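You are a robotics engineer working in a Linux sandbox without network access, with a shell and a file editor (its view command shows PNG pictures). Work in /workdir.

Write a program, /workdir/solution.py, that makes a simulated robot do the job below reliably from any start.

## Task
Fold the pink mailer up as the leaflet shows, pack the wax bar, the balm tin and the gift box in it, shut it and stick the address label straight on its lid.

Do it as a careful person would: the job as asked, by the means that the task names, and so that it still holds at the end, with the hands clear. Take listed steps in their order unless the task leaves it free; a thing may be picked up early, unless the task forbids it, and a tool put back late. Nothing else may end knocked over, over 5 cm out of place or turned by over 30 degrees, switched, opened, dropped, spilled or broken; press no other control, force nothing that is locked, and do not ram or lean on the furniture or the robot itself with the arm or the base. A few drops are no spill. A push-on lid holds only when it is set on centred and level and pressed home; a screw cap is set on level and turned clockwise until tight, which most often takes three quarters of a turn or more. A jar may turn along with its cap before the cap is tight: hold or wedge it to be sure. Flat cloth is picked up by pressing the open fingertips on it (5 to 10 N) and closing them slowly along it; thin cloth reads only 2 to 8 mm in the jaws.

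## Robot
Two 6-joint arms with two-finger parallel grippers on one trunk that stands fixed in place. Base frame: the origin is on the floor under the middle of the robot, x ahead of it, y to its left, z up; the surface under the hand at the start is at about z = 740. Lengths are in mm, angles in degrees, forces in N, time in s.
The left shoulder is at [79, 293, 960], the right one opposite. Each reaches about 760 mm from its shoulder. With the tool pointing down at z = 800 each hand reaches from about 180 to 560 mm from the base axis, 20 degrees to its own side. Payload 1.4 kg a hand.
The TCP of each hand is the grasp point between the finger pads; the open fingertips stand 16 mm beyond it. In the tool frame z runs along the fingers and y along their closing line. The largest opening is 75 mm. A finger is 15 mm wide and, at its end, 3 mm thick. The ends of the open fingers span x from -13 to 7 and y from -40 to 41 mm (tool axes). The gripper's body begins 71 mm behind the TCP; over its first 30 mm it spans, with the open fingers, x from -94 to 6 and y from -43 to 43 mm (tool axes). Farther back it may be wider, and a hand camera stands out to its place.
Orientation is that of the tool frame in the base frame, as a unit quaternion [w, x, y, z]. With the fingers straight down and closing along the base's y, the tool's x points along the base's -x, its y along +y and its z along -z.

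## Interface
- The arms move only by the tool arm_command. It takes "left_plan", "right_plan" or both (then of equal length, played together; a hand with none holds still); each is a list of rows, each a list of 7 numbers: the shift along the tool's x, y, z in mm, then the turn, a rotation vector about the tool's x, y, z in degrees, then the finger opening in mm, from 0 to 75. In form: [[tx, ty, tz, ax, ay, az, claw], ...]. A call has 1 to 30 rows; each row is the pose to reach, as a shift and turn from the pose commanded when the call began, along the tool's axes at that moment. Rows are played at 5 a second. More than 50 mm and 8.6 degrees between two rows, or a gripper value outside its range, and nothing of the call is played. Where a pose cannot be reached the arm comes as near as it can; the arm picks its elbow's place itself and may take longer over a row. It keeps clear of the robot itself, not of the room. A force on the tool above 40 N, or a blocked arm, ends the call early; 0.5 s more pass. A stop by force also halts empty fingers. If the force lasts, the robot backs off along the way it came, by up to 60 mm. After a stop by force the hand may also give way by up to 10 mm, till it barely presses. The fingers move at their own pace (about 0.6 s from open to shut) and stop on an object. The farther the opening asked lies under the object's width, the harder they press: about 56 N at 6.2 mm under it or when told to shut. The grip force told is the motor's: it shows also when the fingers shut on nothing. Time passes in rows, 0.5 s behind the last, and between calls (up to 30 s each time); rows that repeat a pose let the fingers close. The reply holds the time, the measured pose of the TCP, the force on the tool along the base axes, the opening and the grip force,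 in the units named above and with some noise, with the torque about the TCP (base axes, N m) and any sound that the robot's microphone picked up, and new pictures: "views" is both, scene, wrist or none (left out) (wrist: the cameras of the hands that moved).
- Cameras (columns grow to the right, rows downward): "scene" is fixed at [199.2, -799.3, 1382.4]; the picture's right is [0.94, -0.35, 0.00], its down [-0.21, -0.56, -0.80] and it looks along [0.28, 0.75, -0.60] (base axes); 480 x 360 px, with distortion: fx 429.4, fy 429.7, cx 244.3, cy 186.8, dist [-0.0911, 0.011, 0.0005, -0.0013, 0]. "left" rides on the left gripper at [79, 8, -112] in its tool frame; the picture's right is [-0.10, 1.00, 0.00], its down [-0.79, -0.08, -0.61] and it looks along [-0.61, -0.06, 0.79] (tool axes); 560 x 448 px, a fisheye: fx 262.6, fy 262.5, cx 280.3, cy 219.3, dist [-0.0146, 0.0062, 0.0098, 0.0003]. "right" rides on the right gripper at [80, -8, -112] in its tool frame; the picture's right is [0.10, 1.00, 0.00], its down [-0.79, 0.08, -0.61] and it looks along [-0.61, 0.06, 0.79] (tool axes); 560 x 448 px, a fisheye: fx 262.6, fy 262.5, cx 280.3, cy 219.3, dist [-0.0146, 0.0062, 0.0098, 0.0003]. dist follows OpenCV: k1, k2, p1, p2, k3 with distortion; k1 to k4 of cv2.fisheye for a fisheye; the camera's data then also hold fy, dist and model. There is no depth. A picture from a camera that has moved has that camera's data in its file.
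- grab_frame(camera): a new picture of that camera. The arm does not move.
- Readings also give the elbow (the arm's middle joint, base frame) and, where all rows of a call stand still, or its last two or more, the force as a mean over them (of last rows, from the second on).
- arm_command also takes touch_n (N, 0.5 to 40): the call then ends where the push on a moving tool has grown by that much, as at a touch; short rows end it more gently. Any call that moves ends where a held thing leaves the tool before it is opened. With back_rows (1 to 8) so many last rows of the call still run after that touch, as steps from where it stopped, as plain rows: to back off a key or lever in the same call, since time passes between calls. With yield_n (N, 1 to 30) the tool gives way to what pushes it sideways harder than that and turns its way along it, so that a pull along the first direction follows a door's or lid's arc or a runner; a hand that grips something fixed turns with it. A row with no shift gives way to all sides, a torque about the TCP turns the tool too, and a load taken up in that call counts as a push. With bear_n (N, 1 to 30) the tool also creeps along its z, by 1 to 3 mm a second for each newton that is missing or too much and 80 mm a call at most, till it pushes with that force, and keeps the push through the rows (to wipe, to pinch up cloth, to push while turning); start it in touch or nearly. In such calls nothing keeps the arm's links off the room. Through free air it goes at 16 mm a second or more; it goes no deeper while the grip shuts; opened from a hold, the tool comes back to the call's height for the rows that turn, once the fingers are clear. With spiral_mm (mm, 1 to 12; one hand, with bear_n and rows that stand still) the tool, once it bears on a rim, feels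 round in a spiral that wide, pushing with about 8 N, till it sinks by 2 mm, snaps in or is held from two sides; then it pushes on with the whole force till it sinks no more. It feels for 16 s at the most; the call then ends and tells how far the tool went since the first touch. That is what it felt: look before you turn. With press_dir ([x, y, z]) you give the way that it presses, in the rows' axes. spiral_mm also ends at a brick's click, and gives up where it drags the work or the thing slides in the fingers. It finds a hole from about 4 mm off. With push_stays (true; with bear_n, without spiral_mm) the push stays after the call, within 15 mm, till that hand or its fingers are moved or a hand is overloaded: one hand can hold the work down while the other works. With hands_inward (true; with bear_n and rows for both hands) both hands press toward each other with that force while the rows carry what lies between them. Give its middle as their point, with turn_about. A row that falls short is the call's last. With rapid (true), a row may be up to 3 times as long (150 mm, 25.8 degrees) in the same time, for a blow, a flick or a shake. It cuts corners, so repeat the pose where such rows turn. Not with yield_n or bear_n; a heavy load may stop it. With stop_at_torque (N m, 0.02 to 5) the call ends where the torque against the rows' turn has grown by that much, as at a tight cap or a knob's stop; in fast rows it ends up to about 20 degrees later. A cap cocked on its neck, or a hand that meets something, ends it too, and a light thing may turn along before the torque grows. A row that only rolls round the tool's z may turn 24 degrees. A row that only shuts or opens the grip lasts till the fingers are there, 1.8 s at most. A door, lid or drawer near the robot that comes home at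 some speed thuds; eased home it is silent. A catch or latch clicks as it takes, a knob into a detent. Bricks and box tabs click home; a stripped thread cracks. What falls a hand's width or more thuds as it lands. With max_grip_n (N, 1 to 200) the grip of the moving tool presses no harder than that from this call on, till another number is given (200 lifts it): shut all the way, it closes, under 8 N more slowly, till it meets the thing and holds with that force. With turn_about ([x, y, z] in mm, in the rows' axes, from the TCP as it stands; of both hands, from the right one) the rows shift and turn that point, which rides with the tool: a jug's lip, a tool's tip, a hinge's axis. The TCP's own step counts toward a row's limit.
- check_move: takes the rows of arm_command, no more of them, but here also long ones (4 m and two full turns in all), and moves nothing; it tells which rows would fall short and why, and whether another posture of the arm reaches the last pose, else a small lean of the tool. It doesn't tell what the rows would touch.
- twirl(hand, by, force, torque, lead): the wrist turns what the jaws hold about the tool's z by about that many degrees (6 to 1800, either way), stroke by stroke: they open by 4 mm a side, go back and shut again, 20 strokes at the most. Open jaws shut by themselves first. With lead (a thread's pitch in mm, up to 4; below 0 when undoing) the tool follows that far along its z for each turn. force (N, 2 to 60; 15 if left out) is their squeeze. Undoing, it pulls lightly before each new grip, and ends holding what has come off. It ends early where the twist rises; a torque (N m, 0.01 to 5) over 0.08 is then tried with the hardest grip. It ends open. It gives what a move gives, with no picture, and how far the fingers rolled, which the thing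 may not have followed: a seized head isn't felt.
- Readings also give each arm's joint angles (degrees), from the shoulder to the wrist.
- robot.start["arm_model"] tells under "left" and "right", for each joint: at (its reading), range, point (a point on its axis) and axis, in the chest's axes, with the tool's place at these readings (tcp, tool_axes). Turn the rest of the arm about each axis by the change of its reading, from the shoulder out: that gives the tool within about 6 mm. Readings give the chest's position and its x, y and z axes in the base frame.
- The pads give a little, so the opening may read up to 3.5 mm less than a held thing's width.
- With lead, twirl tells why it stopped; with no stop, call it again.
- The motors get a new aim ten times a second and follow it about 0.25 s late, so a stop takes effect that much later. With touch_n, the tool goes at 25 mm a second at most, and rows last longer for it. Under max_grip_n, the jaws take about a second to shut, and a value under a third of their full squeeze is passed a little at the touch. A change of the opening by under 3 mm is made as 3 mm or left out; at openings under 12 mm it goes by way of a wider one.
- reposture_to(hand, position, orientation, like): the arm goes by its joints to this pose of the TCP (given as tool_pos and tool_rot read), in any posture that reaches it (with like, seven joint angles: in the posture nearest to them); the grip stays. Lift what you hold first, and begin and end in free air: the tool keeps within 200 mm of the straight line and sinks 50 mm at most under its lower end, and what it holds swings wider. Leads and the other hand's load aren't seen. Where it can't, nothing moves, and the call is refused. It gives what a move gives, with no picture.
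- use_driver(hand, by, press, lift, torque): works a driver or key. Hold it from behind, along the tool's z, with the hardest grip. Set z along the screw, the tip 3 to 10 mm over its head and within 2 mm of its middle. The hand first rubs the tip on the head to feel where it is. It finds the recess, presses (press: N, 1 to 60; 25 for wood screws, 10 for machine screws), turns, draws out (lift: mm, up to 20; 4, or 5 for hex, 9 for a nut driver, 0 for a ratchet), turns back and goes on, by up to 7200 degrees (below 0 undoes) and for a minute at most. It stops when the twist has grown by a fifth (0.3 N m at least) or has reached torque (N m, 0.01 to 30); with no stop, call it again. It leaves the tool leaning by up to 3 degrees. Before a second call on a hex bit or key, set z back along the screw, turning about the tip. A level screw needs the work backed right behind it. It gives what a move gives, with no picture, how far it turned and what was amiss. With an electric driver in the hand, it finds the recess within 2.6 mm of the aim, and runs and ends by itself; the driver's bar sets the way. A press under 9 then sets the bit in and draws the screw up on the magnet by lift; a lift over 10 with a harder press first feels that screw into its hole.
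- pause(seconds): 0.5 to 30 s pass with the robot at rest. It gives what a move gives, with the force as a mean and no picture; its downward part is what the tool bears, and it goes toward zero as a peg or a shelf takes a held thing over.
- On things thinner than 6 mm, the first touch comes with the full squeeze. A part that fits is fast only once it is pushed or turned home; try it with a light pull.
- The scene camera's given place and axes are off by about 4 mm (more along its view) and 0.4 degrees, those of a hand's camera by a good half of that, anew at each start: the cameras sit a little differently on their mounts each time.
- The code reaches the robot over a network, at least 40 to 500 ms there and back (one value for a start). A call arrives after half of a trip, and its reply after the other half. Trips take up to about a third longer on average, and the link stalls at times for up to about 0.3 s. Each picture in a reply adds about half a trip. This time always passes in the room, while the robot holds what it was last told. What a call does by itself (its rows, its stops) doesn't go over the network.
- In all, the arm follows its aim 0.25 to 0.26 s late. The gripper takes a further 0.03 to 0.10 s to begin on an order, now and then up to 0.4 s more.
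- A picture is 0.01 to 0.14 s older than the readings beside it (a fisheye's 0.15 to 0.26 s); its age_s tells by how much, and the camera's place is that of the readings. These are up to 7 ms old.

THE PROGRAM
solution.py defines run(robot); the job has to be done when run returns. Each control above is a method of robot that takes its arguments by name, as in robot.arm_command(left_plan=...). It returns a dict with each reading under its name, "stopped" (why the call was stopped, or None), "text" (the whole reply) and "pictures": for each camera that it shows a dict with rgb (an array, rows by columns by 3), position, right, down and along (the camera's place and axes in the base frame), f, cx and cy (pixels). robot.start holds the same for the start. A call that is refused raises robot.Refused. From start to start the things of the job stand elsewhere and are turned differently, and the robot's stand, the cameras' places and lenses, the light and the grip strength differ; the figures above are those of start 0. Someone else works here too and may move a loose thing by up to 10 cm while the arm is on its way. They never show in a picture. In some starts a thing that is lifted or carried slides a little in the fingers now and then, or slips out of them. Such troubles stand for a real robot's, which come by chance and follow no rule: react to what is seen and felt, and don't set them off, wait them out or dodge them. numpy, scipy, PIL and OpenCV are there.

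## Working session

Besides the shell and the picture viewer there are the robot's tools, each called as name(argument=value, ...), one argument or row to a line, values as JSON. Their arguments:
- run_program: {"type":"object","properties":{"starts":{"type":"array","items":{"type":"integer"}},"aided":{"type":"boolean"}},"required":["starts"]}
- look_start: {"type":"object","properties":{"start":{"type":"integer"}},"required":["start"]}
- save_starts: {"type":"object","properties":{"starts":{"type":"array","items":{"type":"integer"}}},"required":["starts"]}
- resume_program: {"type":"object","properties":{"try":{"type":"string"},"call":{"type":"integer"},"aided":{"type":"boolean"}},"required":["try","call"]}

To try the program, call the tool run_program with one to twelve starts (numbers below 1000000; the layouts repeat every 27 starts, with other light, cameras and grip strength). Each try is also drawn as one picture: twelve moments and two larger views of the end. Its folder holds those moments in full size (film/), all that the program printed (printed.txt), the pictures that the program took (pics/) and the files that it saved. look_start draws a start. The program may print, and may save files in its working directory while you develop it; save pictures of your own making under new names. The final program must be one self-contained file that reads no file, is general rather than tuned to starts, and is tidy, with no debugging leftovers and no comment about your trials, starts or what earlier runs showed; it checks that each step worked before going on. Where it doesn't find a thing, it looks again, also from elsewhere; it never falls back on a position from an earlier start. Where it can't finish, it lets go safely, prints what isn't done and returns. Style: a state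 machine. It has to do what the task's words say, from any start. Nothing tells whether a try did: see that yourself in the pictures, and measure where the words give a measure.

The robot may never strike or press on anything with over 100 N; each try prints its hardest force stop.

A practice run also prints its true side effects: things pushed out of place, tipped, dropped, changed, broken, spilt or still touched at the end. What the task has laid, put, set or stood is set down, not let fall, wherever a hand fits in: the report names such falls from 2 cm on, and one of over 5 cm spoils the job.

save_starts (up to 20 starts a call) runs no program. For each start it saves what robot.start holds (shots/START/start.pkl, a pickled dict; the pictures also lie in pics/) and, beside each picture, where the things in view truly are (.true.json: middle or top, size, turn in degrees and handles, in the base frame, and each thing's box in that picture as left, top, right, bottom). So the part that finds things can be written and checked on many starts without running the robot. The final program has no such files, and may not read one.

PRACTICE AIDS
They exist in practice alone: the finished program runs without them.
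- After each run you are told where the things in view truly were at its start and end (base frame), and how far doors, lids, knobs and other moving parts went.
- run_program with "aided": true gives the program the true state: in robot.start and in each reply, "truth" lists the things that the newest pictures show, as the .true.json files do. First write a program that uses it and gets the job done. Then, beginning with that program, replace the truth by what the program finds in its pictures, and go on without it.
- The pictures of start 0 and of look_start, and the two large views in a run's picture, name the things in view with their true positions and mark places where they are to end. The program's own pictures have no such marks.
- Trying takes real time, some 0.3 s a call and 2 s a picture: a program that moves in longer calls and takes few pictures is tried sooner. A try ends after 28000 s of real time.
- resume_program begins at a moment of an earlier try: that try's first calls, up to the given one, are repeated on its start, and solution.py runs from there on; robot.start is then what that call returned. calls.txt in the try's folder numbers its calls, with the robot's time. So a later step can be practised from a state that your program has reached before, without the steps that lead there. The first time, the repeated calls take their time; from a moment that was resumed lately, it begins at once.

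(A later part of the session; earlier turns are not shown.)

```bash
cd /workdir && ls && wc -l src/* dev/* exp/* && cat src/10_geom.py src/15_view.py
```

```text
dev
exp
pics
runs
shots
solution.py
src
start0
v
      94 src/10_geom.py
      98 src/15_view.py
     158 src/20_arm.py
     203 src/30_mailer.py
     109 src/40_motion.py
      54 src/50_job.py
       9 dev/build.py
  123130 dev/cal.pkl
      17 dev/cam0.py
      55 dev/devlib.py
      77 dev/flat0.py
      46 dev/kin0.py
      23 dev/lib0.py
      14 dev/mont.py
      11 dev/t1.py
      29 dev/t2.py
      29 dev/t3.py
      16 dev/t4.py
      23 dev/t5.py
       9 dev/t6.py
      35 dev/t7.py
      17 exp/e1.py
  124256 total
import itertools

import cv2
import numpy as np
from scipy.ndimage import map_coordinates
from scipy.spatial.transform import Rotation

# ---------------------------------------------------------------- geometry
# Lengths are in mm and angles in degrees; a pose is a 4 x 4 matrix.

X, Y, Z = np.eye(3)
TABLE_Z = 740.0


def unit(v):
    v = np.asarray(v, float)
    return v / (np.linalg.norm(v, axis=-1, keepdims=True) + 1e-12)


def sin(a):
    return np.sin(np.radians(a))


def cos(a):
    return np.cos(np.radians(a))


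def atan2(y, x):
    return np.degrees(np.arctan2(y, x))


def wrap(a, period=360.0):
    return (a + period / 2) % period - period / 2


def rotation(vector):
    return Rotation.from_rotvec(np.radians(vector)).as_matrix()


def rotation_vector(matrix):
    return np.degrees(Rotation.from_matrix(matrix[..., :3, :3]).as_rotvec())


def pose(position=(0, 0, 0), axes=np.eye(3)):
    result = np.eye(4)
    result[:3, :3] = axes
    result[:3, 3] = position
    return result


def shift(x=0.0, y=0.0, z=0.0):
    return pose((x, y, z))


def turn(axis, angle, about=(0, 0, 0)):
    """The turn by an angle about an axis through a point."""
    x, y, z = axis
    k = np.array([[0, -z, y], [z, 0, -x], [-y, x, 0]])
    axes = np.eye(3) + sin(angle) * k + (1 - cos(angle)) * k @ k
    return pose(about - axes @ about, axes)


def inverse(p):
    return np.linalg.inv(p)


def apply(p, points):
    return np.asarray(points, float) @ p[:3, :3].T + p[:3, 3]


def nudge(six):
    """The pose of a shift and a rotation vector."""
    return pose(six[:3], rotation(six[3:]))


def difference(a, b):
    """Shift and rotation vector that lead from pose a to pose b, in a's axes."""
    d = inverse(a) @ b
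    return np.concatenate([d[..., :3, 3], rotation_vector(d)], -1)


def heading(p):
    return atan2(p[1, 0], p[0, 0])


def on_table(x, y, yaw, z=TABLE_Z):
    return shift(x, y, z) @ turn(Z, yaw)


def steps(first, last, size):
    """Evenly spaced values after first, up to and with last."""
    count = max(1, int(np.ceil(abs(last - first) / size)))
    return np.linspace(first, last, count + 1)[1:]


# ---------------------------------------------------------------- pictures

class View:
    """A picture with the lens and the pose of its camera."""

    def __init__(self, picture):
        self.rgb = np.asarray(picture["rgb"], np.float32)
        u, _, v = np.linalg.svd(np.array([picture["right"], picture["down"], picture["along"]], float).T)
        self.pose = pose(picture["position"], u @ v)
        self.focal = np.array([picture["f"], picture.get("fy", picture["f"])])
        self.centre = np.array([picture["cx"], picture["cy"]])
        self.k = np.r_[np.asarray(picture.get("dist", []), float), np.zeros(5)]
        self.fisheye = picture.get("model") == "fisheye"
        red, green, blue = np.moveaxis(self.rgb, -1, 0)
        self.light = (red + green + blue) / 3
        self.pink = (red + blue - 2 * green) / (3 * self.light + 30)

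    def lens(self, points):
        """Pixels of points given in the camera's frame."""
        k = self.k
        if self.fisheye:
            radius = np.hypot(points[..., 0], points[..., 1]) + 1e-9
            angle = np.arctan2(radius, points[..., 2])
            s = np.minimum(angle, 1.6)**2
            gain = angle * (1 + s * (k[0] + s * (k[1] + s * (k[2] + s * k[3])))) / radius
            return points[..., :2] * gain[..., None] * self.focal + self.centre
        x, y = np.moveaxis(points[..., :2] / np.maximum(points[..., 2:], 1e-3), -1, 0)
        s = np.minimum(x * x + y * y, 2)
        gain = 1 + s * (k[0] + s * (k[1] + s * k[4]))
        return np.stack([x * gain + 2 * k[2] * x * y + k[3] * (s + 2 * x * x),
                         y * gain + 2 * k[3] * x * y + k[2] * (s + 2 * y * y)], -1) * self.focal + self.centre

    def project(self, points):
        return self.lens((np.asarray(points, float) - self.pose[:3, 3]) @ self.pose[:3, :3])

    def rays(self, pixels):
        """Directions in the base frame that pixels look along."""
        guess = (np.asarray(pixels, float) - self.centre) / self.focal
        for _ in range(8):
            if self.fisheye:
                angle = np.linalg.norm(guess, axis=-1, keepdims=True) + 1e-9
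                ray = np.concatenate([guess * np.sin(angle) / angle, np.cos(angle)], -1)
            else:
                ray = np.concatenate([guess, np.ones_like(guess[..., :1])], -1)
            guess = guess + (pixels - self.lens(ray)) / self.focal
        return unit(ray) @ self.pose[:3, :3].T

    def on_plane(self, pixels, z):
        rays = self.rays(pixels)
        return self.pose[:3, 3] + rays * (z - self.pose[2, 3]) / np.minimum(rays[..., 2:], -1e-3)


def sample(image, pixels, outside=np.nan):
    return map_coordinates(image, [pixels[..., 1], pixels[..., 0]], order=1, cval=outside)


def edge_normals(view, points, along, outward):
    """Pixels of points on edges, and the edges' outward normals in the picture."""
    pixels = view.project(points)
    normals = unit(view.project(points + 0.5 * along) - pixels)[:, ::-1] * [1, -1]
    sign = np.sign(((view.project(points + 0.5 * outward) - pixels) * normals).sum(1))
    return pixels, normals * sign[:, None]


def across(pixels, normals, reach):
    """Pixels at half-pixel steps along the normals."""
    return pixels[:, None] + normals[:, None] * np.arange(-reach - 3, reach + 3.1, 0.5)[:, None]


def fall(profiles):
    """How much the values fall at each place of the profiles."""
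    weights = [-0.08, -0.17, -0.27, -0.29, -0.19, 0, 0.19, 0.29, 0.27, 0.17, 0.08]
    count = profiles.shape[1] - 10
    return -np.nan_to_num(sum(w * profiles[:, i:i + count] for i, w in enumerate(weights)))


def strongest(scores):
    """Offset (pixels) and height of the highest peak in each row."""
    before, here, after = scores[:, :-2], scores[:, 1:-1], scores[:, 2:]
    peaks = np.where((here >= before) & (here > after), here, 0)
    at = np.arange(len(scores)), peaks.argmax(1)
    fine = 0.5 * (after[at] - before[at]) / np.maximum(2 * here[at] - before[at] - after[at], 1e-9)
    return (at[1] + np.clip(fine, -1, 1) - (here.shape[1] - 1) / 2) / 2, peaks[at]


def settle(residuals, start, mean, spread, scale, rounds=3):
    """Robust least squares with a prior; gives the values and their information."""
    x = np.array(start, float)
    prior = 1 / np.asarray(spread, float)**2
    for _ in range(rounds):
        e = residuals(x)
        slopes = np.stack([(residuals(x + d) - e) / 0.01 for d in np.eye(len(x)) * 0.01], 1)
        weighted = slopes.T / (1 + (e / scale)**2)
        information = weighted @ slopes + np.diag(prior)
        x -= np.linalg.solve(information, weighted @ e + prior * (x - mean))
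    return x, information
```

```bash
cd /workdir && cat src/20_arm.py src/40_motion.py src/50_job.py
```

```text
# ---------------------------------------------------------------- one arm

TIP = np.array([3.0, 0.0, 16.0])        # end of the shut fingers, tool frame
DOWN = pose(axes=np.diag([-1.0, 1.0, -1.0]))


def hand_pose(point, yaw=0.0, pitch=0.0, lean=0.0, at=TIP):
    """Tool pose that puts the tool point `at` on `point`.

    At zero angles the fingers point down and the camera looks along +x.
    pitch swings the fingers ahead, lean swings them to the left.
    """
    return (pose(point) @ turn(Z, yaw) @ turn(Y, -pitch) @ turn(X, lean)
            @ DOWN @ pose(-np.asarray(at, float)))


class Arm:
    """Kinematics of an arm, and how its true pose differs from the read one."""

    JOINTS = [0, 1, 3, 4, 5, 6]
    FRICTION = np.array([0.3, 1.2, 0.72, 0.6, 0.72, 0.68])   # lag behind the aim
    PLAY = np.array([0.19, 0.08, 0.02, 0.1, 0.19, 0.2])      # lag behind the motor
    # Errors: joint zeros, flex per N m, base shift and tilt, camera mount.
    ERROR_MEAN = np.r_[0, 0, 0, 1, 0, 0, 0.045, 0.04, 0.6, 0.55, 6, 0, -4, 0, -0.5, np.zeros(6)]
    ERROR_SPREAD = np.r_[1, 1, 1, 3, 3, 3, 0.04, 0.04, 0.3, 0.3, 12, 12, 8, 0.6, 0.6,
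                         2.5, 2.5, 2.5, 0.25, 0.25, 0.25]

    def __init__(self, name, start):
        self.name = name
        self.side = 1 if name == "left" else -1
        model = start["arm_model"][name]
        at = np.array(model["at"])[self.JOINTS]
        points = np.array(model["point"])[self.JOINTS] + start["chest position"]
        axes = np.array(model["axis"])[self.JOINTS]
        self.limits = np.array(model["range"])[self.JOINTS]
        self.base = np.r_[points[0, :2], points[1, 2]]
        wrist = points[4] + axes[4] * (axes[4] @ (points[3] - points[4]))
        self.lengths = np.linalg.norm(np.diff([self.base, *points[1:4], wrist], axis=0), axis=1)
        forearm = points[3] - points[2]
        self.crook = at[1] + at[2] - atan2(np.hypot(*forearm[:2]), forearm[2])
        self.to_tcp = np.array(model["tool_axes"]) @ (np.add(model["tcp"], start["chest position"]) - wrist)
        self.errors = self.ERROR_MEAN.copy()
        self.aim = None                  # the pose that the motors were last told
        self.read(start)
        self.aim = self.reading
        self.wanted = self.q.copy()      # the motor angles that this aim is meant to give
        self.sense = np.zeros(6)         # the way that each joint was last driven
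        self.trim = np.zeros(6)
        self.opening = min(self.width, 75.0)
        self.mount = inverse(self.reading) @ View(start["pictures"][name]).pose

    def read(self, reply):
        w, x, y, z = reply[self.name + "_tool_rot"]
        self.reading = pose(reply[self.name + "_tool_pos"], Rotation.from_quat([x, y, z, w]).as_matrix())
        self.q = self.angles(self.reading)
        self.width = reply[self.name + "_grip_width"]
        self.force = np.array(reply[self.name + "_ft_force"])
        self.strain = np.zeros(6) if self.aim is None else self.angles(self.aim) - self.q

    def chain(self, q):
        """Tool pose, and the places of shoulder, elbow and the two wrist joints."""
        q = np.asarray(q, float)[..., None]
        yaw = -self.side * q[..., 0, :]
        ahead, left = cos(yaw) * X + sin(yaw) * Y, cos(yaw) * Y - sin(yaw) * X
        upper, fore, hand = np.moveaxis(np.cumsum(q[..., 1:4, :], -2), -2, 0)
        links = [ahead] + [sin(a) * ahead + cos(a) * Z for a in (upper, fore - self.crook, hand)]
        places = self.base + np.cumsum([n * link for n, link in zip(self.lengths, links)], 0)
        back = cos(hand) * ahead - sin(hand) * Z
        swing, roll = self.side * (q[..., 4, :] - 90), -self.side * q[..., 5, :]
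        z = cos(swing) * links[3] + sin(swing) * left
        across = cos(swing) * left - sin(swing) * links[3]
        tool = np.zeros(q.shape[:-2] + (4, 4))
        tool[..., :3, :3] = np.stack([cos(roll) * back + sin(roll) * across,
                                      cos(roll) * across - sin(roll) * back, z], -1)
        tool[..., :3, 3] = places[3] + tool[..., :3, :3] @ self.to_tcp
        tool[..., 3, 3] = 1
        return tool, places

    def angles(self, tool):
        """Joint angles of a tool pose; out of reach the elbow comes out straight."""
        x, z = tool[..., :3, 0], tool[..., :3, 2]
        wrist = tool[..., :3, 3] - tool[..., :3, :3] @ self.to_tcp - self.base
        yaw = atan2(wrist[..., 1], wrist[..., 0])

        def split(v):
            return cos(yaw) * v[..., 0] + sin(yaw) * v[..., 1], cos(yaw) * v[..., 1] - sin(yaw) * v[..., 0], v[..., 2]

        z_ahead, z_left, z_up = split(z)
        x_ahead, x_left, x_up = split(x)
        hand = 180 - atan2(z_ahead, -z_up)
        swing = atan2(z_left, np.hypot(z_ahead, z_up))
        roll = atan2(cos(swing) * x_left - sin(swing) * (sin(hand) * x_ahead + cos(hand) * x_up),
                     cos(hand) * x_ahead - sin(hand) * x_up)
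        offset, upper, fore, last = self.lengths
        out = split(wrist)[0] - offset - last * sin(hand)
        up = wrist[..., 2] - last * cos(hand)
        bend = np.degrees(np.arccos(np.clip((out**2 + up**2 - upper**2 - fore**2) / (2 * upper * fore), -1, 1)))
        shoulder = atan2(out, up) - atan2(fore * sin(bend), upper + fore * cos(bend))
        elbow = bend + self.crook
        return np.stack([-self.side * yaw, shoulder, elbow, hand - shoulder - elbow,
                         90 + self.side * swing, -self.side * roll], -1)

    def load(self, q):
        """Rough torque of the arm's own weight on the four middle joints (N m)."""
        upper, fore, hand = np.moveaxis(np.cumsum(q[..., 1:4], -1), -1, 0)
        swing = q[..., 4] - 90
        wrist = sin(hand) * (0.96 + 0.43 * cos(swing))
        elbow = wrist + 4.85 * sin(fore - self.crook)
        return np.stack([elbow + 8.25 * sin(upper), elbow, wrist, 0.43 * cos(hand) * sin(swing)], -1)

    def true_pose(self, q, sense=0.0, errors=None):
        e = self.errors if errors is None else errors
        bent = q + e[:6] - self.PLAY * sense
        bent[..., 1:5] += e[6:10] * self.load(q)
        return pose(self.base) @ nudge(np.r_[e[10:15], 0]) @ pose(-self.base) @ self.chain(bent)[0]

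    def motor_angles(self, tool):
        """Motor angles that bring the tool truly to a pose."""
        target = tool
        for _ in range(3):
            q = self.angles(target)
            target = self.chain(q)[0] @ inverse(self.true_pose(q)) @ tool
        return self.angles(target)

    def margin(self, tool):
        """How far (degrees) the joints stay from their ends at these poses."""
        q = self.motor_angles(np.asarray(tool))
        ends = np.minimum(q - self.limits[:, 0], self.limits[:, 1] - q).min(-1)
        return np.minimum(ends, q[..., 2] - self.crook - 14)

    @property
    def slack(self):
        return np.clip(self.strain / self.FRICTION, -1, 1)

    @property
    def tool(self):
        """Where the tool truly is."""
        return self.true_pose(self.q, self.slack)

    @property
    def goal(self):
        """Where the tool was last meant to be."""
        return self.true_pose(self.wanted)

    @property
    def true_mount(self):
        return pose(self.errors[15:18]) @ self.mount @ pose(axes=rotation(self.errors[18:]))

    def aims(self, q):
        """Motor aims for a run of wanted angles: each joint is led by its friction."""
        senses = []
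        for change in np.diff(np.vstack([self.wanted, q]), axis=0):
            self.sense = np.clip(self.sense + change / 0.1, -1, 1)
            senses.append(self.sense)
        self.wanted = q[-1]
        return self.chain(q + self.trim + (self.FRICTION + self.PLAY) * senses)[0]


# ---------------------------------------------------------------- moving

class Trouble(Exception):
    """A step did not go as it should."""


def line(first, last, stride=25.0, twist=5.0):
    """Poses after first that take the fingertips straight to last."""
    a, b = first @ pose(TIP), last @ pose(TIP)
    six = difference(a, b)
    count = max(np.linalg.norm(six[:3]) / stride, np.linalg.norm(six[3:]) / twist, 1e-6)
    return [a @ nudge(six * part) @ pose(-TIP) for part in steps(0, 1, 1 / count)]


def route(poses, stride=25.0, twist=5.0):
    return [p for a, b in zip(poses, poses[1:]) for p in line(a, b, stride, twist)]


class Hands:
    """Moves both arms to true poses and takes pictures."""

    def __init__(self, robot):
        self.robot = robot
        self.left, self.right = self.arms = [Arm(name, robot.start) for name in ("left", "right")]
        self.reply = robot.start

    def call(self, control, **arguments):
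        self.reply = getattr(self.robot, control)(**arguments)
        for arm in self.arms:
            arm.read(self.reply)
        return self.reply

    def look(self, arm):
        view = View(self.robot.grab_frame(camera=arm.name)["pictures"][arm.name])
        view.arm, view.q, view.slack, view.opening = arm, arm.q, arm.slack, arm.width
        view.told_mount = inverse(arm.reading) @ view.pose
        view.pose = arm.tool @ arm.true_mount
        return view

    def reposture(self, arm, tool):
        """Go to a pose by the joints; after this the arm's aim is known exactly."""
        q = arm.motor_angles(tool)
        arm.aim = arm.chain(q)[0]
        arm.wanted, arm.sense, arm.trim = q, np.zeros(6), np.zeros(6)
        x, y, z, w = Rotation.from_matrix(arm.aim[:3, :3]).as_quat().tolist()
        self.call("reposture_to", hand=arm.name, position=arm.aim[:3, 3].tolist(),
                  orientation=[w, x, y, z], like=np.insert(q, 2, 0).tolist())

    def drive(self, plans, openings=None, **options):
        """Play runs of motor angles, one run for each arm that moves."""
        openings = openings or {}
        count = max(len(np.atleast_1d(run)) for run in [*plans.values(), *openings.values()])

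        def padded(run):
            return np.asarray(run, float)[np.minimum(np.arange(count), len(run) - 1)]

        tracks = {}
        for arm in {**plans, **openings}:
            q = padded(plans.get(arm, [arm.wanted]))
            q = np.clip(q, arm.limits[:, 0] + 3, arm.limits[:, 1] - 3)
            tracks[arm] = [arm.aim, *arm.aims(q)], padded(np.atleast_1d(openings.get(arm, arm.opening)))
        rows = []
        for i in range(count):
            sixes = {arm: difference(aims[i], aims[i + 1]) for arm, (aims, _) in tracks.items()}
            size = max(max(np.linalg.norm(s[:3]) / 48, np.linalg.norm(s[3:]) / 8, 1e-6) for s in sixes.values())
            rows += [{arm: (aims[i] @ nudge(sixes[arm] * part), widths[i]) for arm, (aims, widths) in tracks.items()}
                     for part in steps(0, 1, 1 / size)]
        for first in range(0, len(rows), 20):
            part = rows[first:first + 20]
            arguments = {arm.name + "_plan": [[*difference(arm.aim, row[arm][0]).tolist(), float(row[arm][1])]
                                              for row in part] for arm in tracks}
            for arm in tracks:
                arm.aim, arm.opening = part[-1][arm]
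            reply = self.call("arm_command", **arguments, **options)
            if reply["stopped"] or "short by" in reply["text"]:
                raise Trouble(f"the arm was stopped: {reply['stopped']} {[l for l in reply['text'].splitlines() if 'short by' in l]}")

    def play(self, paths, openings=None, **options):
        """Play lists of true tool poses, five poses a second."""
        self.drive({arm: arm.motor_angles(np.array(path)) for arm, path in paths.items()}, openings, **options)

    def move(self, arm, *poses, opening=None, stride=25.0, twist=5.0, **options):
        """Take one hand through poses along straight lines."""
        self.play({arm: route([arm.goal, *poses], stride, twist)},
                  None if opening is None else {arm: opening}, **options)

    def swing(self, targets, openings=None):
        """Take hands to poses through free air, by the joints."""
        plans = {}
        for arm, tool in targets.items():
            change = arm.motor_angles(tool) - arm.wanted
            size = np.abs(change / [4, 4, 5, 6, 6, 7]).max() + 1e-6
            plans[arm] = [arm.wanted + change * part for part in [*steps(0, 1, 1 / size), 1, 1]]
            arm.trim = np.zeros(6)
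        self.drive(plans, openings)

    def refine(self, arm, tolerance=0.8, tries=4):
        """In free air: trim the aim until the fingertips are where they should be."""
        for _ in range(tries):
            if np.linalg.norm(apply(arm.tool, TIP) - apply(arm.goal, TIP)) < tolerance:
                break
            miss = arm.wanted - (arm.q - arm.PLAY * arm.slack)
            arm.trim = np.clip(arm.trim + miss, -2, 2)
            self.drive({arm: [arm.wanted]})

    def grip(self, arm, opening, **options):
        self.drive({}, {arm: [opening] * 2}, **options)


# ---------------------------------------------------------------- the job

class Base(Hands):

    def __init__(self, robot):
        super().__init__(robot)
        self.box = None
        self.angles = {}

    def rest_pose(self, arm):
        return hand_pose((330, arm.side * 400, 930), arm.side * 10, 10)

    def find_mailer(self):
        views = [View(self.robot.start["pictures"]["scene"])]
        for arm in sorted(self.arms, key=lambda arm: arm.side * arm.reading[1, 3]):
            self.reposture(arm, hand_pose((310, arm.side * 170, 950), -arm.side * 35, 5))
        views += [self.look(arm) for arm in self.arms]
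        self.box, share = find_blank(views)
        log('blank', self.box[:3, 3], heading(self.box), share)

    def calibrate(self):
        sights, mounts = [], {}
        for arm, other in (self.arms, self.arms[::-1]):
            views = []
            for i, (x, y, z, yaw, pitch, lean) in enumerate([
                    (-40, 130, 130, -30, 0, 0), (-80, 20, 110, 15, 20, -20), (-30, -20, 70, -45, 5, 10),
                    (60, 30, 120, -110, 25, 20), (130, 90, 80, -130, 0, 25), (40, 60, 60, -60, 35, -5),
                    (-100, 60, 70, -20, -10, -10), (10, 150, 70, -85, 15, 0)]):
                s = arm.side
                tool = hand_pose(self.box[:3, 3] + (x, s * y, z), s * yaw, pitch, s * lean)
                tool = self.reachable(arm, tool)
                self.swing({arm: tool, other: self.rest_pose(other)}, {arm: 0 if i % 3 == 2 else 75})
                view = self.look(arm)
                views.append(view)
                fit = camera_over_blank(view, self.box)
                if fit:
                    sights.append((view, *fit))
            arm.mount = arm.mount @ nudge(np.mean([difference(arm.mount, view.told_mount) for view in views], 0))
            mounts[arm] = mount_from_fingers(arm, views)
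            self.move(arm, shift(z=70) @ arm.goal)
        self.box, misfit = calibrate_arms(self.arms, sights, mounts, self.box)
        log('calibrated', len(sights), misfit, self.box[:3, 3], heading(self.box))
        for arm in self.arms:
            log(arm.errors, mounts[arm])

    def reachable(self, arm, tool, about=TIP, margin=6.0):
        """The pose, with the fingers swung away from the shoulder as far as the reach asks."""
        point = apply(tool, about)
        axis = unit(np.cross(point - arm.base, Z))
        options = np.array([turn(axis, angle, point) @ tool for angle in range(0, 60, 2)])
        margins = arm.margin(options)
        return options[np.argmax(np.minimum(margins, margin))]
```

```bash
cd /workdir && cat src/30_mailer.py dev/devlib.py dev/build.py exp/e1.py
```

```text
# ---------------------------------------------------------------- the mailer
# Its frame lies on the table under the middle of its floor: x runs from the
# front wall to the lid, y to the left. Outlines are those of the flat blank.

CARD = 1.5
HALF_DEPTH, HALF_WIDTH, WALL = 56.5, 93.3, 65.0
LID_DEPTH, LID_HALF_WIDTH, EAR_AT = 109.1, 81.8, 90.0
SIDES = {1: "left", -1: "right"}


def _panels():
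    """name -> (parent, point on the crease, crease axis, outline)."""
    def whole(half):
        return half + [(x, -y) for x, y in half[::-1]]

    rim = HALF_DEPTH + WALL
    lip = rim + LID_DEPTH
    table = {
        "floor": (None, (0, 0), Z, whole([(-HALF_DEPTH, HALF_WIDTH), (HALF_DEPTH, HALF_WIDTH)])),
        "front": ("floor", (-HALF_DEPTH, 0), Y,
                  whole([(-111, 2.5), (-114, 8), (-rim, 10.5), (-rim, EAR_AT), (-HALF_DEPTH, EAR_AT)])),
        "back": ("floor", (HALF_DEPTH, 0), -Y, whole([(HALF_DEPTH, EAR_AT), (rim, EAR_AT)])),
        "lid": ("back", (rim, 0), -Y, whole([(rim, LID_HALF_WIDTH), (lip, LID_HALF_WIDTH)])),
        "tuck": ("lid", (lip, 0), -Y, whole([(lip, 77.4), (270, 77.1), (279, 74.3), (286, 67), (289, 58)])),
    }
    ear = [(58.8, EAR_AT), (59.1, 137.9), (62.6, 141.7), (102.9, 141.7), (117.1, 117), (119.3, EAR_AT)]
    wing = [(123.6, LID_HALF_WIDTH), (124.8, 89), (128.8, 100), (137.3, 112.3), (150.3, 124.6),
            (169.8, 137.5), (204.1, 137.5), (223.7, LID_HALF_WIDTH)]
    for side, name in SIDES.items():
        for part, parent, outline in [
            ("front ear", "front", [(-x, y) for x, y in ear[::-1]]),
            ("back ear", "back", ear),
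            ("wing", "lid", wing),
            ("outer", "floor", [(-57.8, HALF_WIDTH), (-57.8, 158.3), (57.8, 158.3), (57.8, HALF_WIDTH)]),
            ("top", name + " outer", [(-54, 158.3), (-53.8, 165.2), (53.8, 165.2), (54, 158.3)]),
            ("inner", name + " top", [(-53.8, 165.2), (-50.9, 227.2), (50.9, 227.2), (53.8, 165.2)]),
        ]:
            table[f"{name} {part}"] = (parent, (0, side * outline[0][1]), side * X,
                                       [(x, side * y) for x, y in outline][::side])
    return {name: (parent, np.r_[point, CARD / 2], axis, np.array([(x, y, CARD / 2) for x, y in outline]))
            for name, (parent, point, axis, outline) in table.items()}


PANELS = _panels()


def inside(outline, points):
    """Which points lie within a flat outline."""
    x, y = points[..., 0], points[..., 1]
    result = np.zeros(x.shape, bool)
    for a, b in zip(outline, np.roll(outline, 1, 0)):
        if a[1] != b[1]:
            result ^= ((a[1] > y) != (b[1] > y)) & (x < a[0] + (y - a[1]) * (b[0] - a[0]) / (b[1] - a[1]))
    return result


def edge_samples(outline, spacing=4.0):
    """Points along a clockwise outline, each with its tangent and outward direction."""
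    rows = []
    for a, b in zip(outline, np.roll(outline, -1, 0)):
        length, along = np.linalg.norm(b - a), unit(b - a)
        count = int(max(length - 3, 0) / spacing)
        rows += [(a + along * (length / 2 + (i - (count - 1) / 2) * spacing), along, np.cross(Z, along))
                 for i in range(count)]
    return np.array(rows)


def _blank_edge():
    samples = np.vstack([edge_samples(panel[3]) for panel in PANELS.values()])
    for gap in (2, 6):
        beyond = samples[:, 0] + gap * samples[:, 2]
        samples = samples[~np.any([inside(panel[3], beyond) for panel in PANELS.values()], 0)]
    samples[:, 0, 2] = CARD
    return samples


BLANK_EDGE = _blank_edge()


def placed(frame, samples):
    """Edge samples carried to a pose: points, tangents, outward directions."""
    turned = samples @ frame[:3, :3].T
    return turned[:, 0] + frame[:3, 3], turned[:, 1], turned[:, 2]


def panel_poses(frame, angles):
    poses = {"floor": frame}
    for name, (parent, point, axis, _) in PANELS.items():
        if parent:
            poses[name] = poses[parent] @ turn(axis, angles.get(name, 0.0), point)
    return poses


def pink_mask(view):
    red, _, blue = np.moveaxis(view.rgb, -1, 0)
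    return (cv2.GaussianBlur(view.pink, (0, 0), 0.8) > 0.065) & (red > blue) & (blue > 0.5 * red) & (red > 85)


def find_blank(views):
    """Rough pose of the flat blank, and the share of it that was seen."""
    cell, half = 5.0, 64
    xs, ys = np.arange(-200, 1050, cell), np.arange(-750, 750, cell)
    grid = np.stack([*np.meshgrid(xs, ys, indexing="ij"), np.full((len(xs), len(ys)), TABLE_Z)], -1)
    votes = np.zeros(grid.shape[:2], np.float32)
    for view in views:
        votes += sample(np.where(pink_mask(view), 1.0, -1.0 * (view.light > 85)), view.project(grid), 0)
    votes = np.clip(votes, -1, 1)
    best = (-1.0, None)
    for yaw in np.arange(-180, 180, 3.0):
        shape = np.zeros((2 * half + 1, 2 * half + 1), np.float32)
        for panel in PANELS.values():
            corners = apply(turn(Z, yaw), panel[3])[:, 1::-1] / cell + half
            cv2.fillPoly(shape, [np.round(corners).astype(np.int32)], 1)
        _, score, _, (j, i) = cv2.minMaxLoc(cv2.matchTemplate(votes, shape, cv2.TM_CCORR))
        if score / shape.sum() > best[0]:
            best = score / shape.sum(), on_table(xs[i + half], ys[j + half], yaw)
    return best[::-1]


def pink_edges(view, points, along, outward, reach):
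    """Where pink ends near each edge point: pixels, normals and which were found."""
    pixels, normals = edge_normals(view, points, along, outward)
    line = across(pixels, normals, reach)
    light = sample(view.light, line, 0)
    not_the_hand = light[:, 10:] > 0.55 * light[:, :-10]
    offset, height = strongest(fall(sample(view.pink, line)) * not_the_hand * (light[:, :-10] > 60))
    return pixels + normals * offset[:, None], normals, height > 0.055


def camera_over_blank(view, blank):
    """The camera's pose in the flat blank's frame, with a root of its information."""
    for reach in (36, 24, 12, 5, 3):
        points, along, outward = placed(blank, BLANK_EDGE)
        pixels, normals, found = pink_edges(view, points, along, outward, reach)
        local = apply(inverse(view.pose), points[found])

        def misses(six):
            return ((view.lens(apply(inverse(nudge(six)), local)) - pixels[found]) * normals[found]).sum(1)

        six, information = settle(misses, np.zeros(6), 0, [4, 4, 4, 1.5, 1.5, 1.5], reach / 5)
        view.pose = view.pose @ nudge(six)
    if np.sum(np.abs(misses(six)) < 0.7) < 90:
        return None
    covariance = np.linalg.inv(information) + np.diag([0.4] * 3 + [0.1] * 3)**2
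    return inverse(blank) @ view.pose, np.linalg.cholesky(np.linalg.inv(covariance)).T


def finger_edges(opening):
    """Edge samples of the fingers' outer sides, as the hand's camera sees them."""
    rows = [((5.8, 0, 15.2), Y, Z)] * 4 * int(opening < 2)
    for z in np.r_[11:-11:-3, -17:-43:-3]:
        y, slope = (5.28 - 0.18 * z, -0.18) if z > -13 else (2.3 - 0.42 * z, -0.42)
        rows += [((5.8, side * (y + opening / 2), z), (0, side * slope, 1), side * Y) for side in SIDES]
    return np.array(rows, float).transpose(1, 0, 2)


def mount_from_fingers(arm, views):
    """Shift of a hand's camera on its mount, from where the fingers show."""
    x = mean = np.array([0, 0, 0, -2.07])        # the last is the overlap of shut fingers

    def edges(view, x):
        view.pose = pose(x[:3]) @ arm.mount
        return finger_edges(view.opening if view.opening > 2 else min(x[3], 0))

    def misses(x):
        parts = []
        for view, pixels, normals, found in seen:
            points = edges(view, x)[0]
            parts.append(((view.project(points) - pixels) * normals).sum(1)[found])
        return np.hstack(parts)

    for reach in (12, 8, 4, 3):
        seen = []
        for view in views:
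            pixels, normals = edge_normals(view, *edges(view, x))
            offset, height = strongest(-fall(sample(view.light, across(pixels, normals, reach))))
            seen.append((view, pixels + normals * offset[:, None], normals, height > 35))
        x = settle(misses, x, mean, [2.5, 2.5, 2.5, 0.4], reach / 6)[0]
    return x[:3]


def calibrate_arms(arms, sights, mounts, blank):
    """Set the arms' errors from camera poses over the blank; gives its pose and the misfit."""
    size = len(Arm.ERROR_MEAN)

    def misses(x):
        frame = blank @ shift(x[-3], x[-2]) @ turn(Z, x[-1])
        parts = []
        for arm, errors in zip(arms, x[:-3].reshape(-1, size)):
            arm.errors = errors
            parts.append((errors[15:18] - mounts[arm]) / 0.5)
        for view, camera, root in sights:
            expected = view.arm.true_pose(view.q, view.slack) @ view.arm.true_mount
            parts.append(root @ difference(frame @ camera, expected))
        return np.hstack(parts)

    mean = np.r_[Arm.ERROR_MEAN, Arm.ERROR_MEAN, 0, 0, 0]
    spread = np.r_[Arm.ERROR_SPREAD, Arm.ERROR_SPREAD, 50, 50, 20]
    x = settle(misses, mean, mean, spread, 1000, 2)[0]
    x = settle(misses, x, mean, spread, 4, 2)[0]
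    return blank @ shift(x[-3], x[-2]) @ turn(Z, x[-1]), np.sqrt(np.mean(misses(x)**2))

# ---- development only
import pickle, base64, zlib, time, traceback, json
np.set_printoptions(precision=1,suppress=True,linewidth=220)
_LOG=open('log.txt','w')
def log(*a):
    print(*[round(float(x),2) if isinstance(x,(float,np.floating)) else x for x in a],file=_LOG,flush=True)
NAMES={'front wall':'front','back wall':'back','lid':'lid','tuck flap':'tuck'}
for _s in('left','right'):
    for _a,_b in(('front ear',)*2,('back ear',)*2,('lid wing','wing'),('outer wall','outer'),('wall top','top'),('inner wall','inner')): NAMES[f'{_s} {_a}']=f'{_s} {_b}'
class Rec:
    def __init__(s,robot,n=0):
        s.r=robot; s.start=robot.start; s.Refused=robot.Refused; s.n=n; s.truth={}; s.ang={}; s.job=None; s.fresh=[]; s.take(robot.start); s.pics=[]
    def take(s,r):
        s.fresh=[]
        for t in r.get('truth',[]):
            s.truth[t['name']]=t; k=NAMES.get(t['name'][12:])
            if k: s.ang[k]=t['now']; s.fresh.append(k)
    def __getattr__(s,n):
        def f(**kw):
            try: r=getattr(s.r,n)(**kw)
            finally: s.n+=1
            s.take(r)
            for l in r['text'].split('\n'):
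                if not l.startswith(('clock','left_','right_','chest','taken')) and 'joints allow' not in l: log('  !',s.n,l)
            for c,p in r['pictures'].items():
                j=s.job
                s.pics.append(dict(n=s.n,cam=c,pic=p,truth=dict(s.truth),ang=dict(s.ang),fresh=s.fresh,state=j and pickle.dumps(state_of(j))))
            return r
        return f
def state_of(j):
    d={k:v for k,v in j.__dict__.items() if k not in('robot','left','right','arms','reply')}
    d['_arms']=[dict(a.__dict__) for a in j.arms]; return d
def mark(j,name):
    pickle.dump((j.robot.n,state_of(j),j.robot.truth,j.robot.ang),open(f'state_{name}.pkl','wb')); log('== mark',name,j.robot.n,'t',j.reply.get('clock'))
def short(k): return ''.join(w[0].upper() for w in k.split()) if ' ' in k else k
def show(j,tag='',pic=None):
    r=j.robot
    for c in (pic or '').split(): r.grab_frame(camera=c)
    m=r.truth.get('pink mailer',{}); B=inverse(j.box)
    log(f'[{r.n}]',tag,m.get('centre'),m.get('yaw',-90)+90,m.get('tilt'),' '.join(f'{short(k)}={r.ang[k]:.0f}' for k in PANELS if k in r.fresh and abs(r.ang[k])>.5),
        '|',*[x for a in j.arms for x in (a.name[0],apply(B@a.tool,TIP),apply(B@a.tool,TIP)-apply(B@a.goal,TIP),'F',B[:3,:3]@a.force,f'w{a.width}')])
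def run(robot):
    t0=time.time()
    if RESUME:
        n,st,truth,ang=pickle.loads(zlib.decompress(base64.b64decode(RESUME))); rec=Rec(robot,n); rec.truth={**truth,**rec.truth}; rec.ang={**ang,**rec.ang}
        j=Job.__new__(Job); j.arms=[Arm.__new__(Arm),Arm.__new__(Arm)]; j.left,j.right=j.arms
        for a,d in zip(j.arms,st.pop('_arms')): a.__dict__.update(d)
        j.__dict__.update(st); j.robot=rec; j.reply=robot.start
    else:
        rec=Rec(robot); j=Job(rec)
    rec.job=j
    try: experiment(j)
    except Exception: log(traceback.format_exc()); print(traceback.format_exc()[-600:])
    log('real',time.time()-t0,'cpu',time.process_time(),'pics',len(rec.pics))
    pickle.dump(rec.pics,open('pics.pkl','wb'))
#!/usr/bin/env python3
# build.py experiment.py [run mark]
import sys,glob,base64,zlib,pickle
src=''.join(open(f).read() for f in sorted(glob.glob('/workdir/src/*.py')))
res=None
if len(sys.argv)>2:
    b=open(glob.glob(f'/workdir/runs/{sys.argv[2]}*/state_{sys.argv[3]}.pkl')[0],'rb').read(); res=base64.b64encode(zlib.compress(b)).decode(); print('resume at call',pickle.loads(b)[0])
open('/workdir/solution.py','w').write(src+open('/workdir/dev/devlib.py').read()+f'RESUME={res!r}\n'+open(sys.argv[1]).read())
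compile(open('/workdir/solution.py').read(),'solution.py','exec')
Job=Base
def experiment(j):
    j.find_mailer(); j.calibrate(); L,R=j.arms
    j.swing({a:j.rest_pose(a) for a in j.arms}); mark(j,'cal')
    rng=np.random.default_rng(0)
    for a in j.arms:
        for i in range(6):
            j.move(a,hand_pose(np.array([350,a.side*250,900])+rng.normal(size=3)*[30,30,5],-a.side*20,15+rng.normal()*5)); e=[apply(a.tool,TIP)-apply(a.goal,TIP)]; m=a.wanted-(a.q-a.PLAY*a.slack)
            for k in range(3): j.refine(a,0,1); e.append(apply(a.tool,TIP)-apply(a.goal,TIP))
            log(a.name,*e,m); a.trim*=0
    if abs(j.box[0,3]-362)<10 and heading(j.box)>0:
        for yaw,op in((0,75),(-90+20,75),(90,75),(90,0),(0,0)):
            j.swing({R:hand_pose((350,-150,800),yaw),L:hand_pose((370,0,900),-90,60)},{R:op,L:75}); j.look(L)
        for a,tg in ((R,hand_pose((350,-60,800),0)),(R,hand_pose((350,-60,800),90)),):
            j.swing({L:hand_pose((350,170,800),-heading(tg@DOWN)),R:tg},{L:0,R:0})
            rows=[[*difference(R.aim,shift(y=10*i)@R.aim).tolist(),0] for i in range(1,24)]
            j.robot.check_move(right_plan=rows)
```

```bash
cd /workdir && ls runs runs/004_start0 runs/004_start0/pics && cat dev/mont.py && cat runs/004_start0/log.txt | cut -c1-260 | head -70
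```

```text
runs:
002_start0
003_start0
003_start1
003_start2
004_start0
004_start13

runs/004_start0:
calls.txt
film
film.png
log.txt
pics
pics.pkl
printed.txt
solution.py
state_cal.pkl

runs/004_start0/pics:
000_left.json
000_left.png
000_right.json
000_right.png
000_scene.json
000_scene.png
003_left.json
003_left.png
004_right.json
004_right.png
007_left.json
007_left.png
009_left.json
009_left.png
012_left.json
012_left.png
014_left.json
014_left.png
017_left.json
017_left.png
019_left.json
019_left.png
022_left.json
022_left.png
024_left.json
024_left.png
028_right.json
028_right.png
030_right.json
030_right.png
033_right.json
033_right.png
035_right.json
035_right.png
038_right.json
038_right.png
040_right.json
040_right.png
043_right.json
043_right.png
045_right.json
045_right.png
108_left.json
108_left.png
111_left.json
111_left.png
115_left.json
115_left.png
117_left.json
117_left.png
119_left.json
119_left.png
#!/usr/bin/env python3
# mont.py out cols scale files...
import sys
from PIL import Image, ImageDraw
out,cols,sc=sys.argv[1],int(sys.argv[2]),float(sys.argv[3])
fs=sys.argv[4:]
ims=[Image.open(f).convert('RGB') for f in fs]
ims=[m.resize((int(m.width*sc),int(m.height*sc)),Image.LANCZOS) for m in ims]
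w=max(m.width for m in ims); h=max(m.height for m in ims)
W=Image.new('RGB',(w*cols,h*((len(ims)+cols-1)//cols)))
for i,(m,f) in enumerate(zip(ims,fs)):
    ImageDraw.Draw(m).text((3,3),'/'.join(f.split('/')[-3:]).replace('/pics','').replace('.png',''),fill=(255,255,0))
    W.paste(m,(w*(i%cols),h*(i//cols)))
W.save(out)
blank [ 370. -100.  740.] 18.0 0.93
calibrated 16 0.74 [353.2 -96.7 740. ] 17.11
[ 0.  -0.2 -0.2  2.5 -1.1 -0.9  0.   0.   0.4  0.6  2.9 -0.5 -8.   0.2 -0.8  0.7 -1.9 -1.  -0.  -0.   0.1] [ 1.7 -1.8 -0.9]
[-0.2 -0.3  1.   3.3 -0.6  1.5  0.1  0.   0.5  0.5 10.1  0.3 -5.7 -0.2 -1.1 -4.5  3.   3.5 -0.3  0.2  0.2] [-4.7  3.1  3.4]
== mark cal 40 t 64.1
left [-1.7 -1.5 -4.2] [ 0.7 -1.5 -5.1] [ 1.3 -1.6 -4.7] [ 1.7 -0.3 -3.3] [ 0.1 -1.   0.1 -0.3  0.5 -0.6]
left [-3.6  2.4  3.4] [3.4 0.2 3.9] [ 3.4 -1.4  0.2] [ 3.2 -0.5 -0.3] [ 0.3  0.9 -0.  -1.  -0.2 -0.4]
left [-0.8  0.5 -4.4] [-2.1  1.7 -4.1] [-0.1  1.4 -2.1] [-0.3  0.4  0.4] [ 0.1 -0.8 -0.2  0.2  0.1  0.4]
left [-0.4 -0.4  2.3] [-1.6 -0.1  1.3] [-2.3 -0.1 -0.2] [-2.8  0.2 -2.2] [ 0.   0.8 -0.1 -0.1  0.2  0.1]
left [-4.2 -0.6 -5.2] [ 0.4 -0.2 -3.8] [ 1.8 -0.7 -1.7] [ 2.4 -0.8 -0.4] [-0.4 -0.6 -0.4 -0.2 -0.2 -0.4]
left [-1.6 -0.7 -4.1] [-1.1 -0.8 -3.3] [-1.3 -0.3 -3.3] [-0.8  0.7  0.8] [ 0.3 -0.6 -0.3  0.2  0.7 -0. ]
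right [-0.2  1.3 -4.1] [ 1.5  1.6 -2.5] [ 1.7  1.5 -2.2] [ 2.   1.2 -1.3] [ 0.1 -0.7 -0.1  0.3  0.5 -0.1]
right [-3.6 -1.3  3. ] [2.  1.7 0.4] [2.3 2.4 0.4] [-1.7  1.2 -1.6] [ 0.1  0.5  0.2 -1.2  0.1  0.2]
right [-2.8 -1.6 -2.1] [1.4 1.  1.2] [2.2 1.4 1.5] [2.6 1.8 2.2] [ 0.2 -0.1 -0.3 -0.3  0.1  0.3]
right [-2.9 -0.2  1.7] [1.5 0.7 2.3] [1.6 0.6 2.5] [1.6 0.3 1.6] [-0.2  0.5  0.  -0.8 -0.3 -0.3]
right [-0.  -0.  -3.1] [-1.8 -1.4 -2.8] [-1.4 -1.2 -1.7] [-1.7 -1.3 -1.6] [-0.  -0.6 -0.1  0.3  0.2  0.7]
right [-4.2  0.  -4.4] [ 1.6  1.1 -2. ] [ 3.1  1.4 -1.2] [ 3.5  1.6 -0.9] [-0.5 -0.6 -0.1 -0.6 -0.8 -0.9]
  ! 102 right hand would fall short: row 10, 11, 12, 13, 14, 15, 16, 17, 18, 19, 20, 21, 22, 23 (row 10: the arm would meet the other arm; short by 12.0 mm and 0.0 degrees; no clear posture reaches the last pose from here)
  ! 103 left hand out of reach, approached as far as the arm can: row 11 (row 11: the arm would meet the other arm; short by 2.0 mm and 6.0 degrees)
Traceback (most recent call last):
  File "solution.py", line 768, in run
    try: experiment(j)
         ~~~~~~~~~~^^^
  File "solution.py", line 787, in experiment
    j.swing({L:hand_pose((350,170,800),-heading(tg@DOWN)),R:tg},{L:0,R:0})
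    ~~~~~~~^^^^^^^^^^^^^^^^^^^^^^^^^^^^^^^^^^^^^^^^^^^^^^^^^^^^^^^^^^^^^^^
  File "solution.py", line 649, in swing
    self.drive(plans, openings)
    ~~~~~~~~~~^^^^^^^^^^^^^^^^^
  File "solution.py", line 630, in drive
    raise Trouble(f"the arm was stopped: {reply['stopped']} {[l for l in reply['text'].splitlines() if 'short by' in l]}")
<run_path>.Trouble: the arm was stopped: None ['left hand out of reach, approached as far as the arm can: row 11 (row 11: the arm would meet the other arm; short by 2.0 mm and 6.0 degrees)']

real 101.19 cpu 2.6 pics 23
```

View /workdir/start0/pics/000_scene.png

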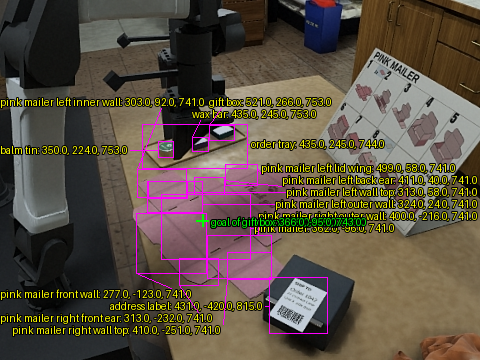

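```bash
cd /workdir && python3 dev/mont.py v/a.png 3 1.0 runs/004_start0/pics/1{08,11,15,17,19}_left.png runs/004_start0/pics/007_left.png; ls v runs/002_start0/pics
```

```text
runs/002_start0/pics:
000_left.json
000_left.png
000_right.json
000_right.png
000_scene.json
000_scene.png
002_right.json
002_right.png
002_scene.json
002_scene.png
003_right.json
003_right.png
003_scene.json
003_scene.png
004_right.json
004_right.png
005_right.json
005_right.png
006_right.json
006_right.png
006_scene.json
006_scene.png
007_right.json
007_right.png
007_scene.json
007_scene.png
008_right.json
008_right.png
010_right.json
010_right.png

v:
a.png
b.png
ortho.png
```

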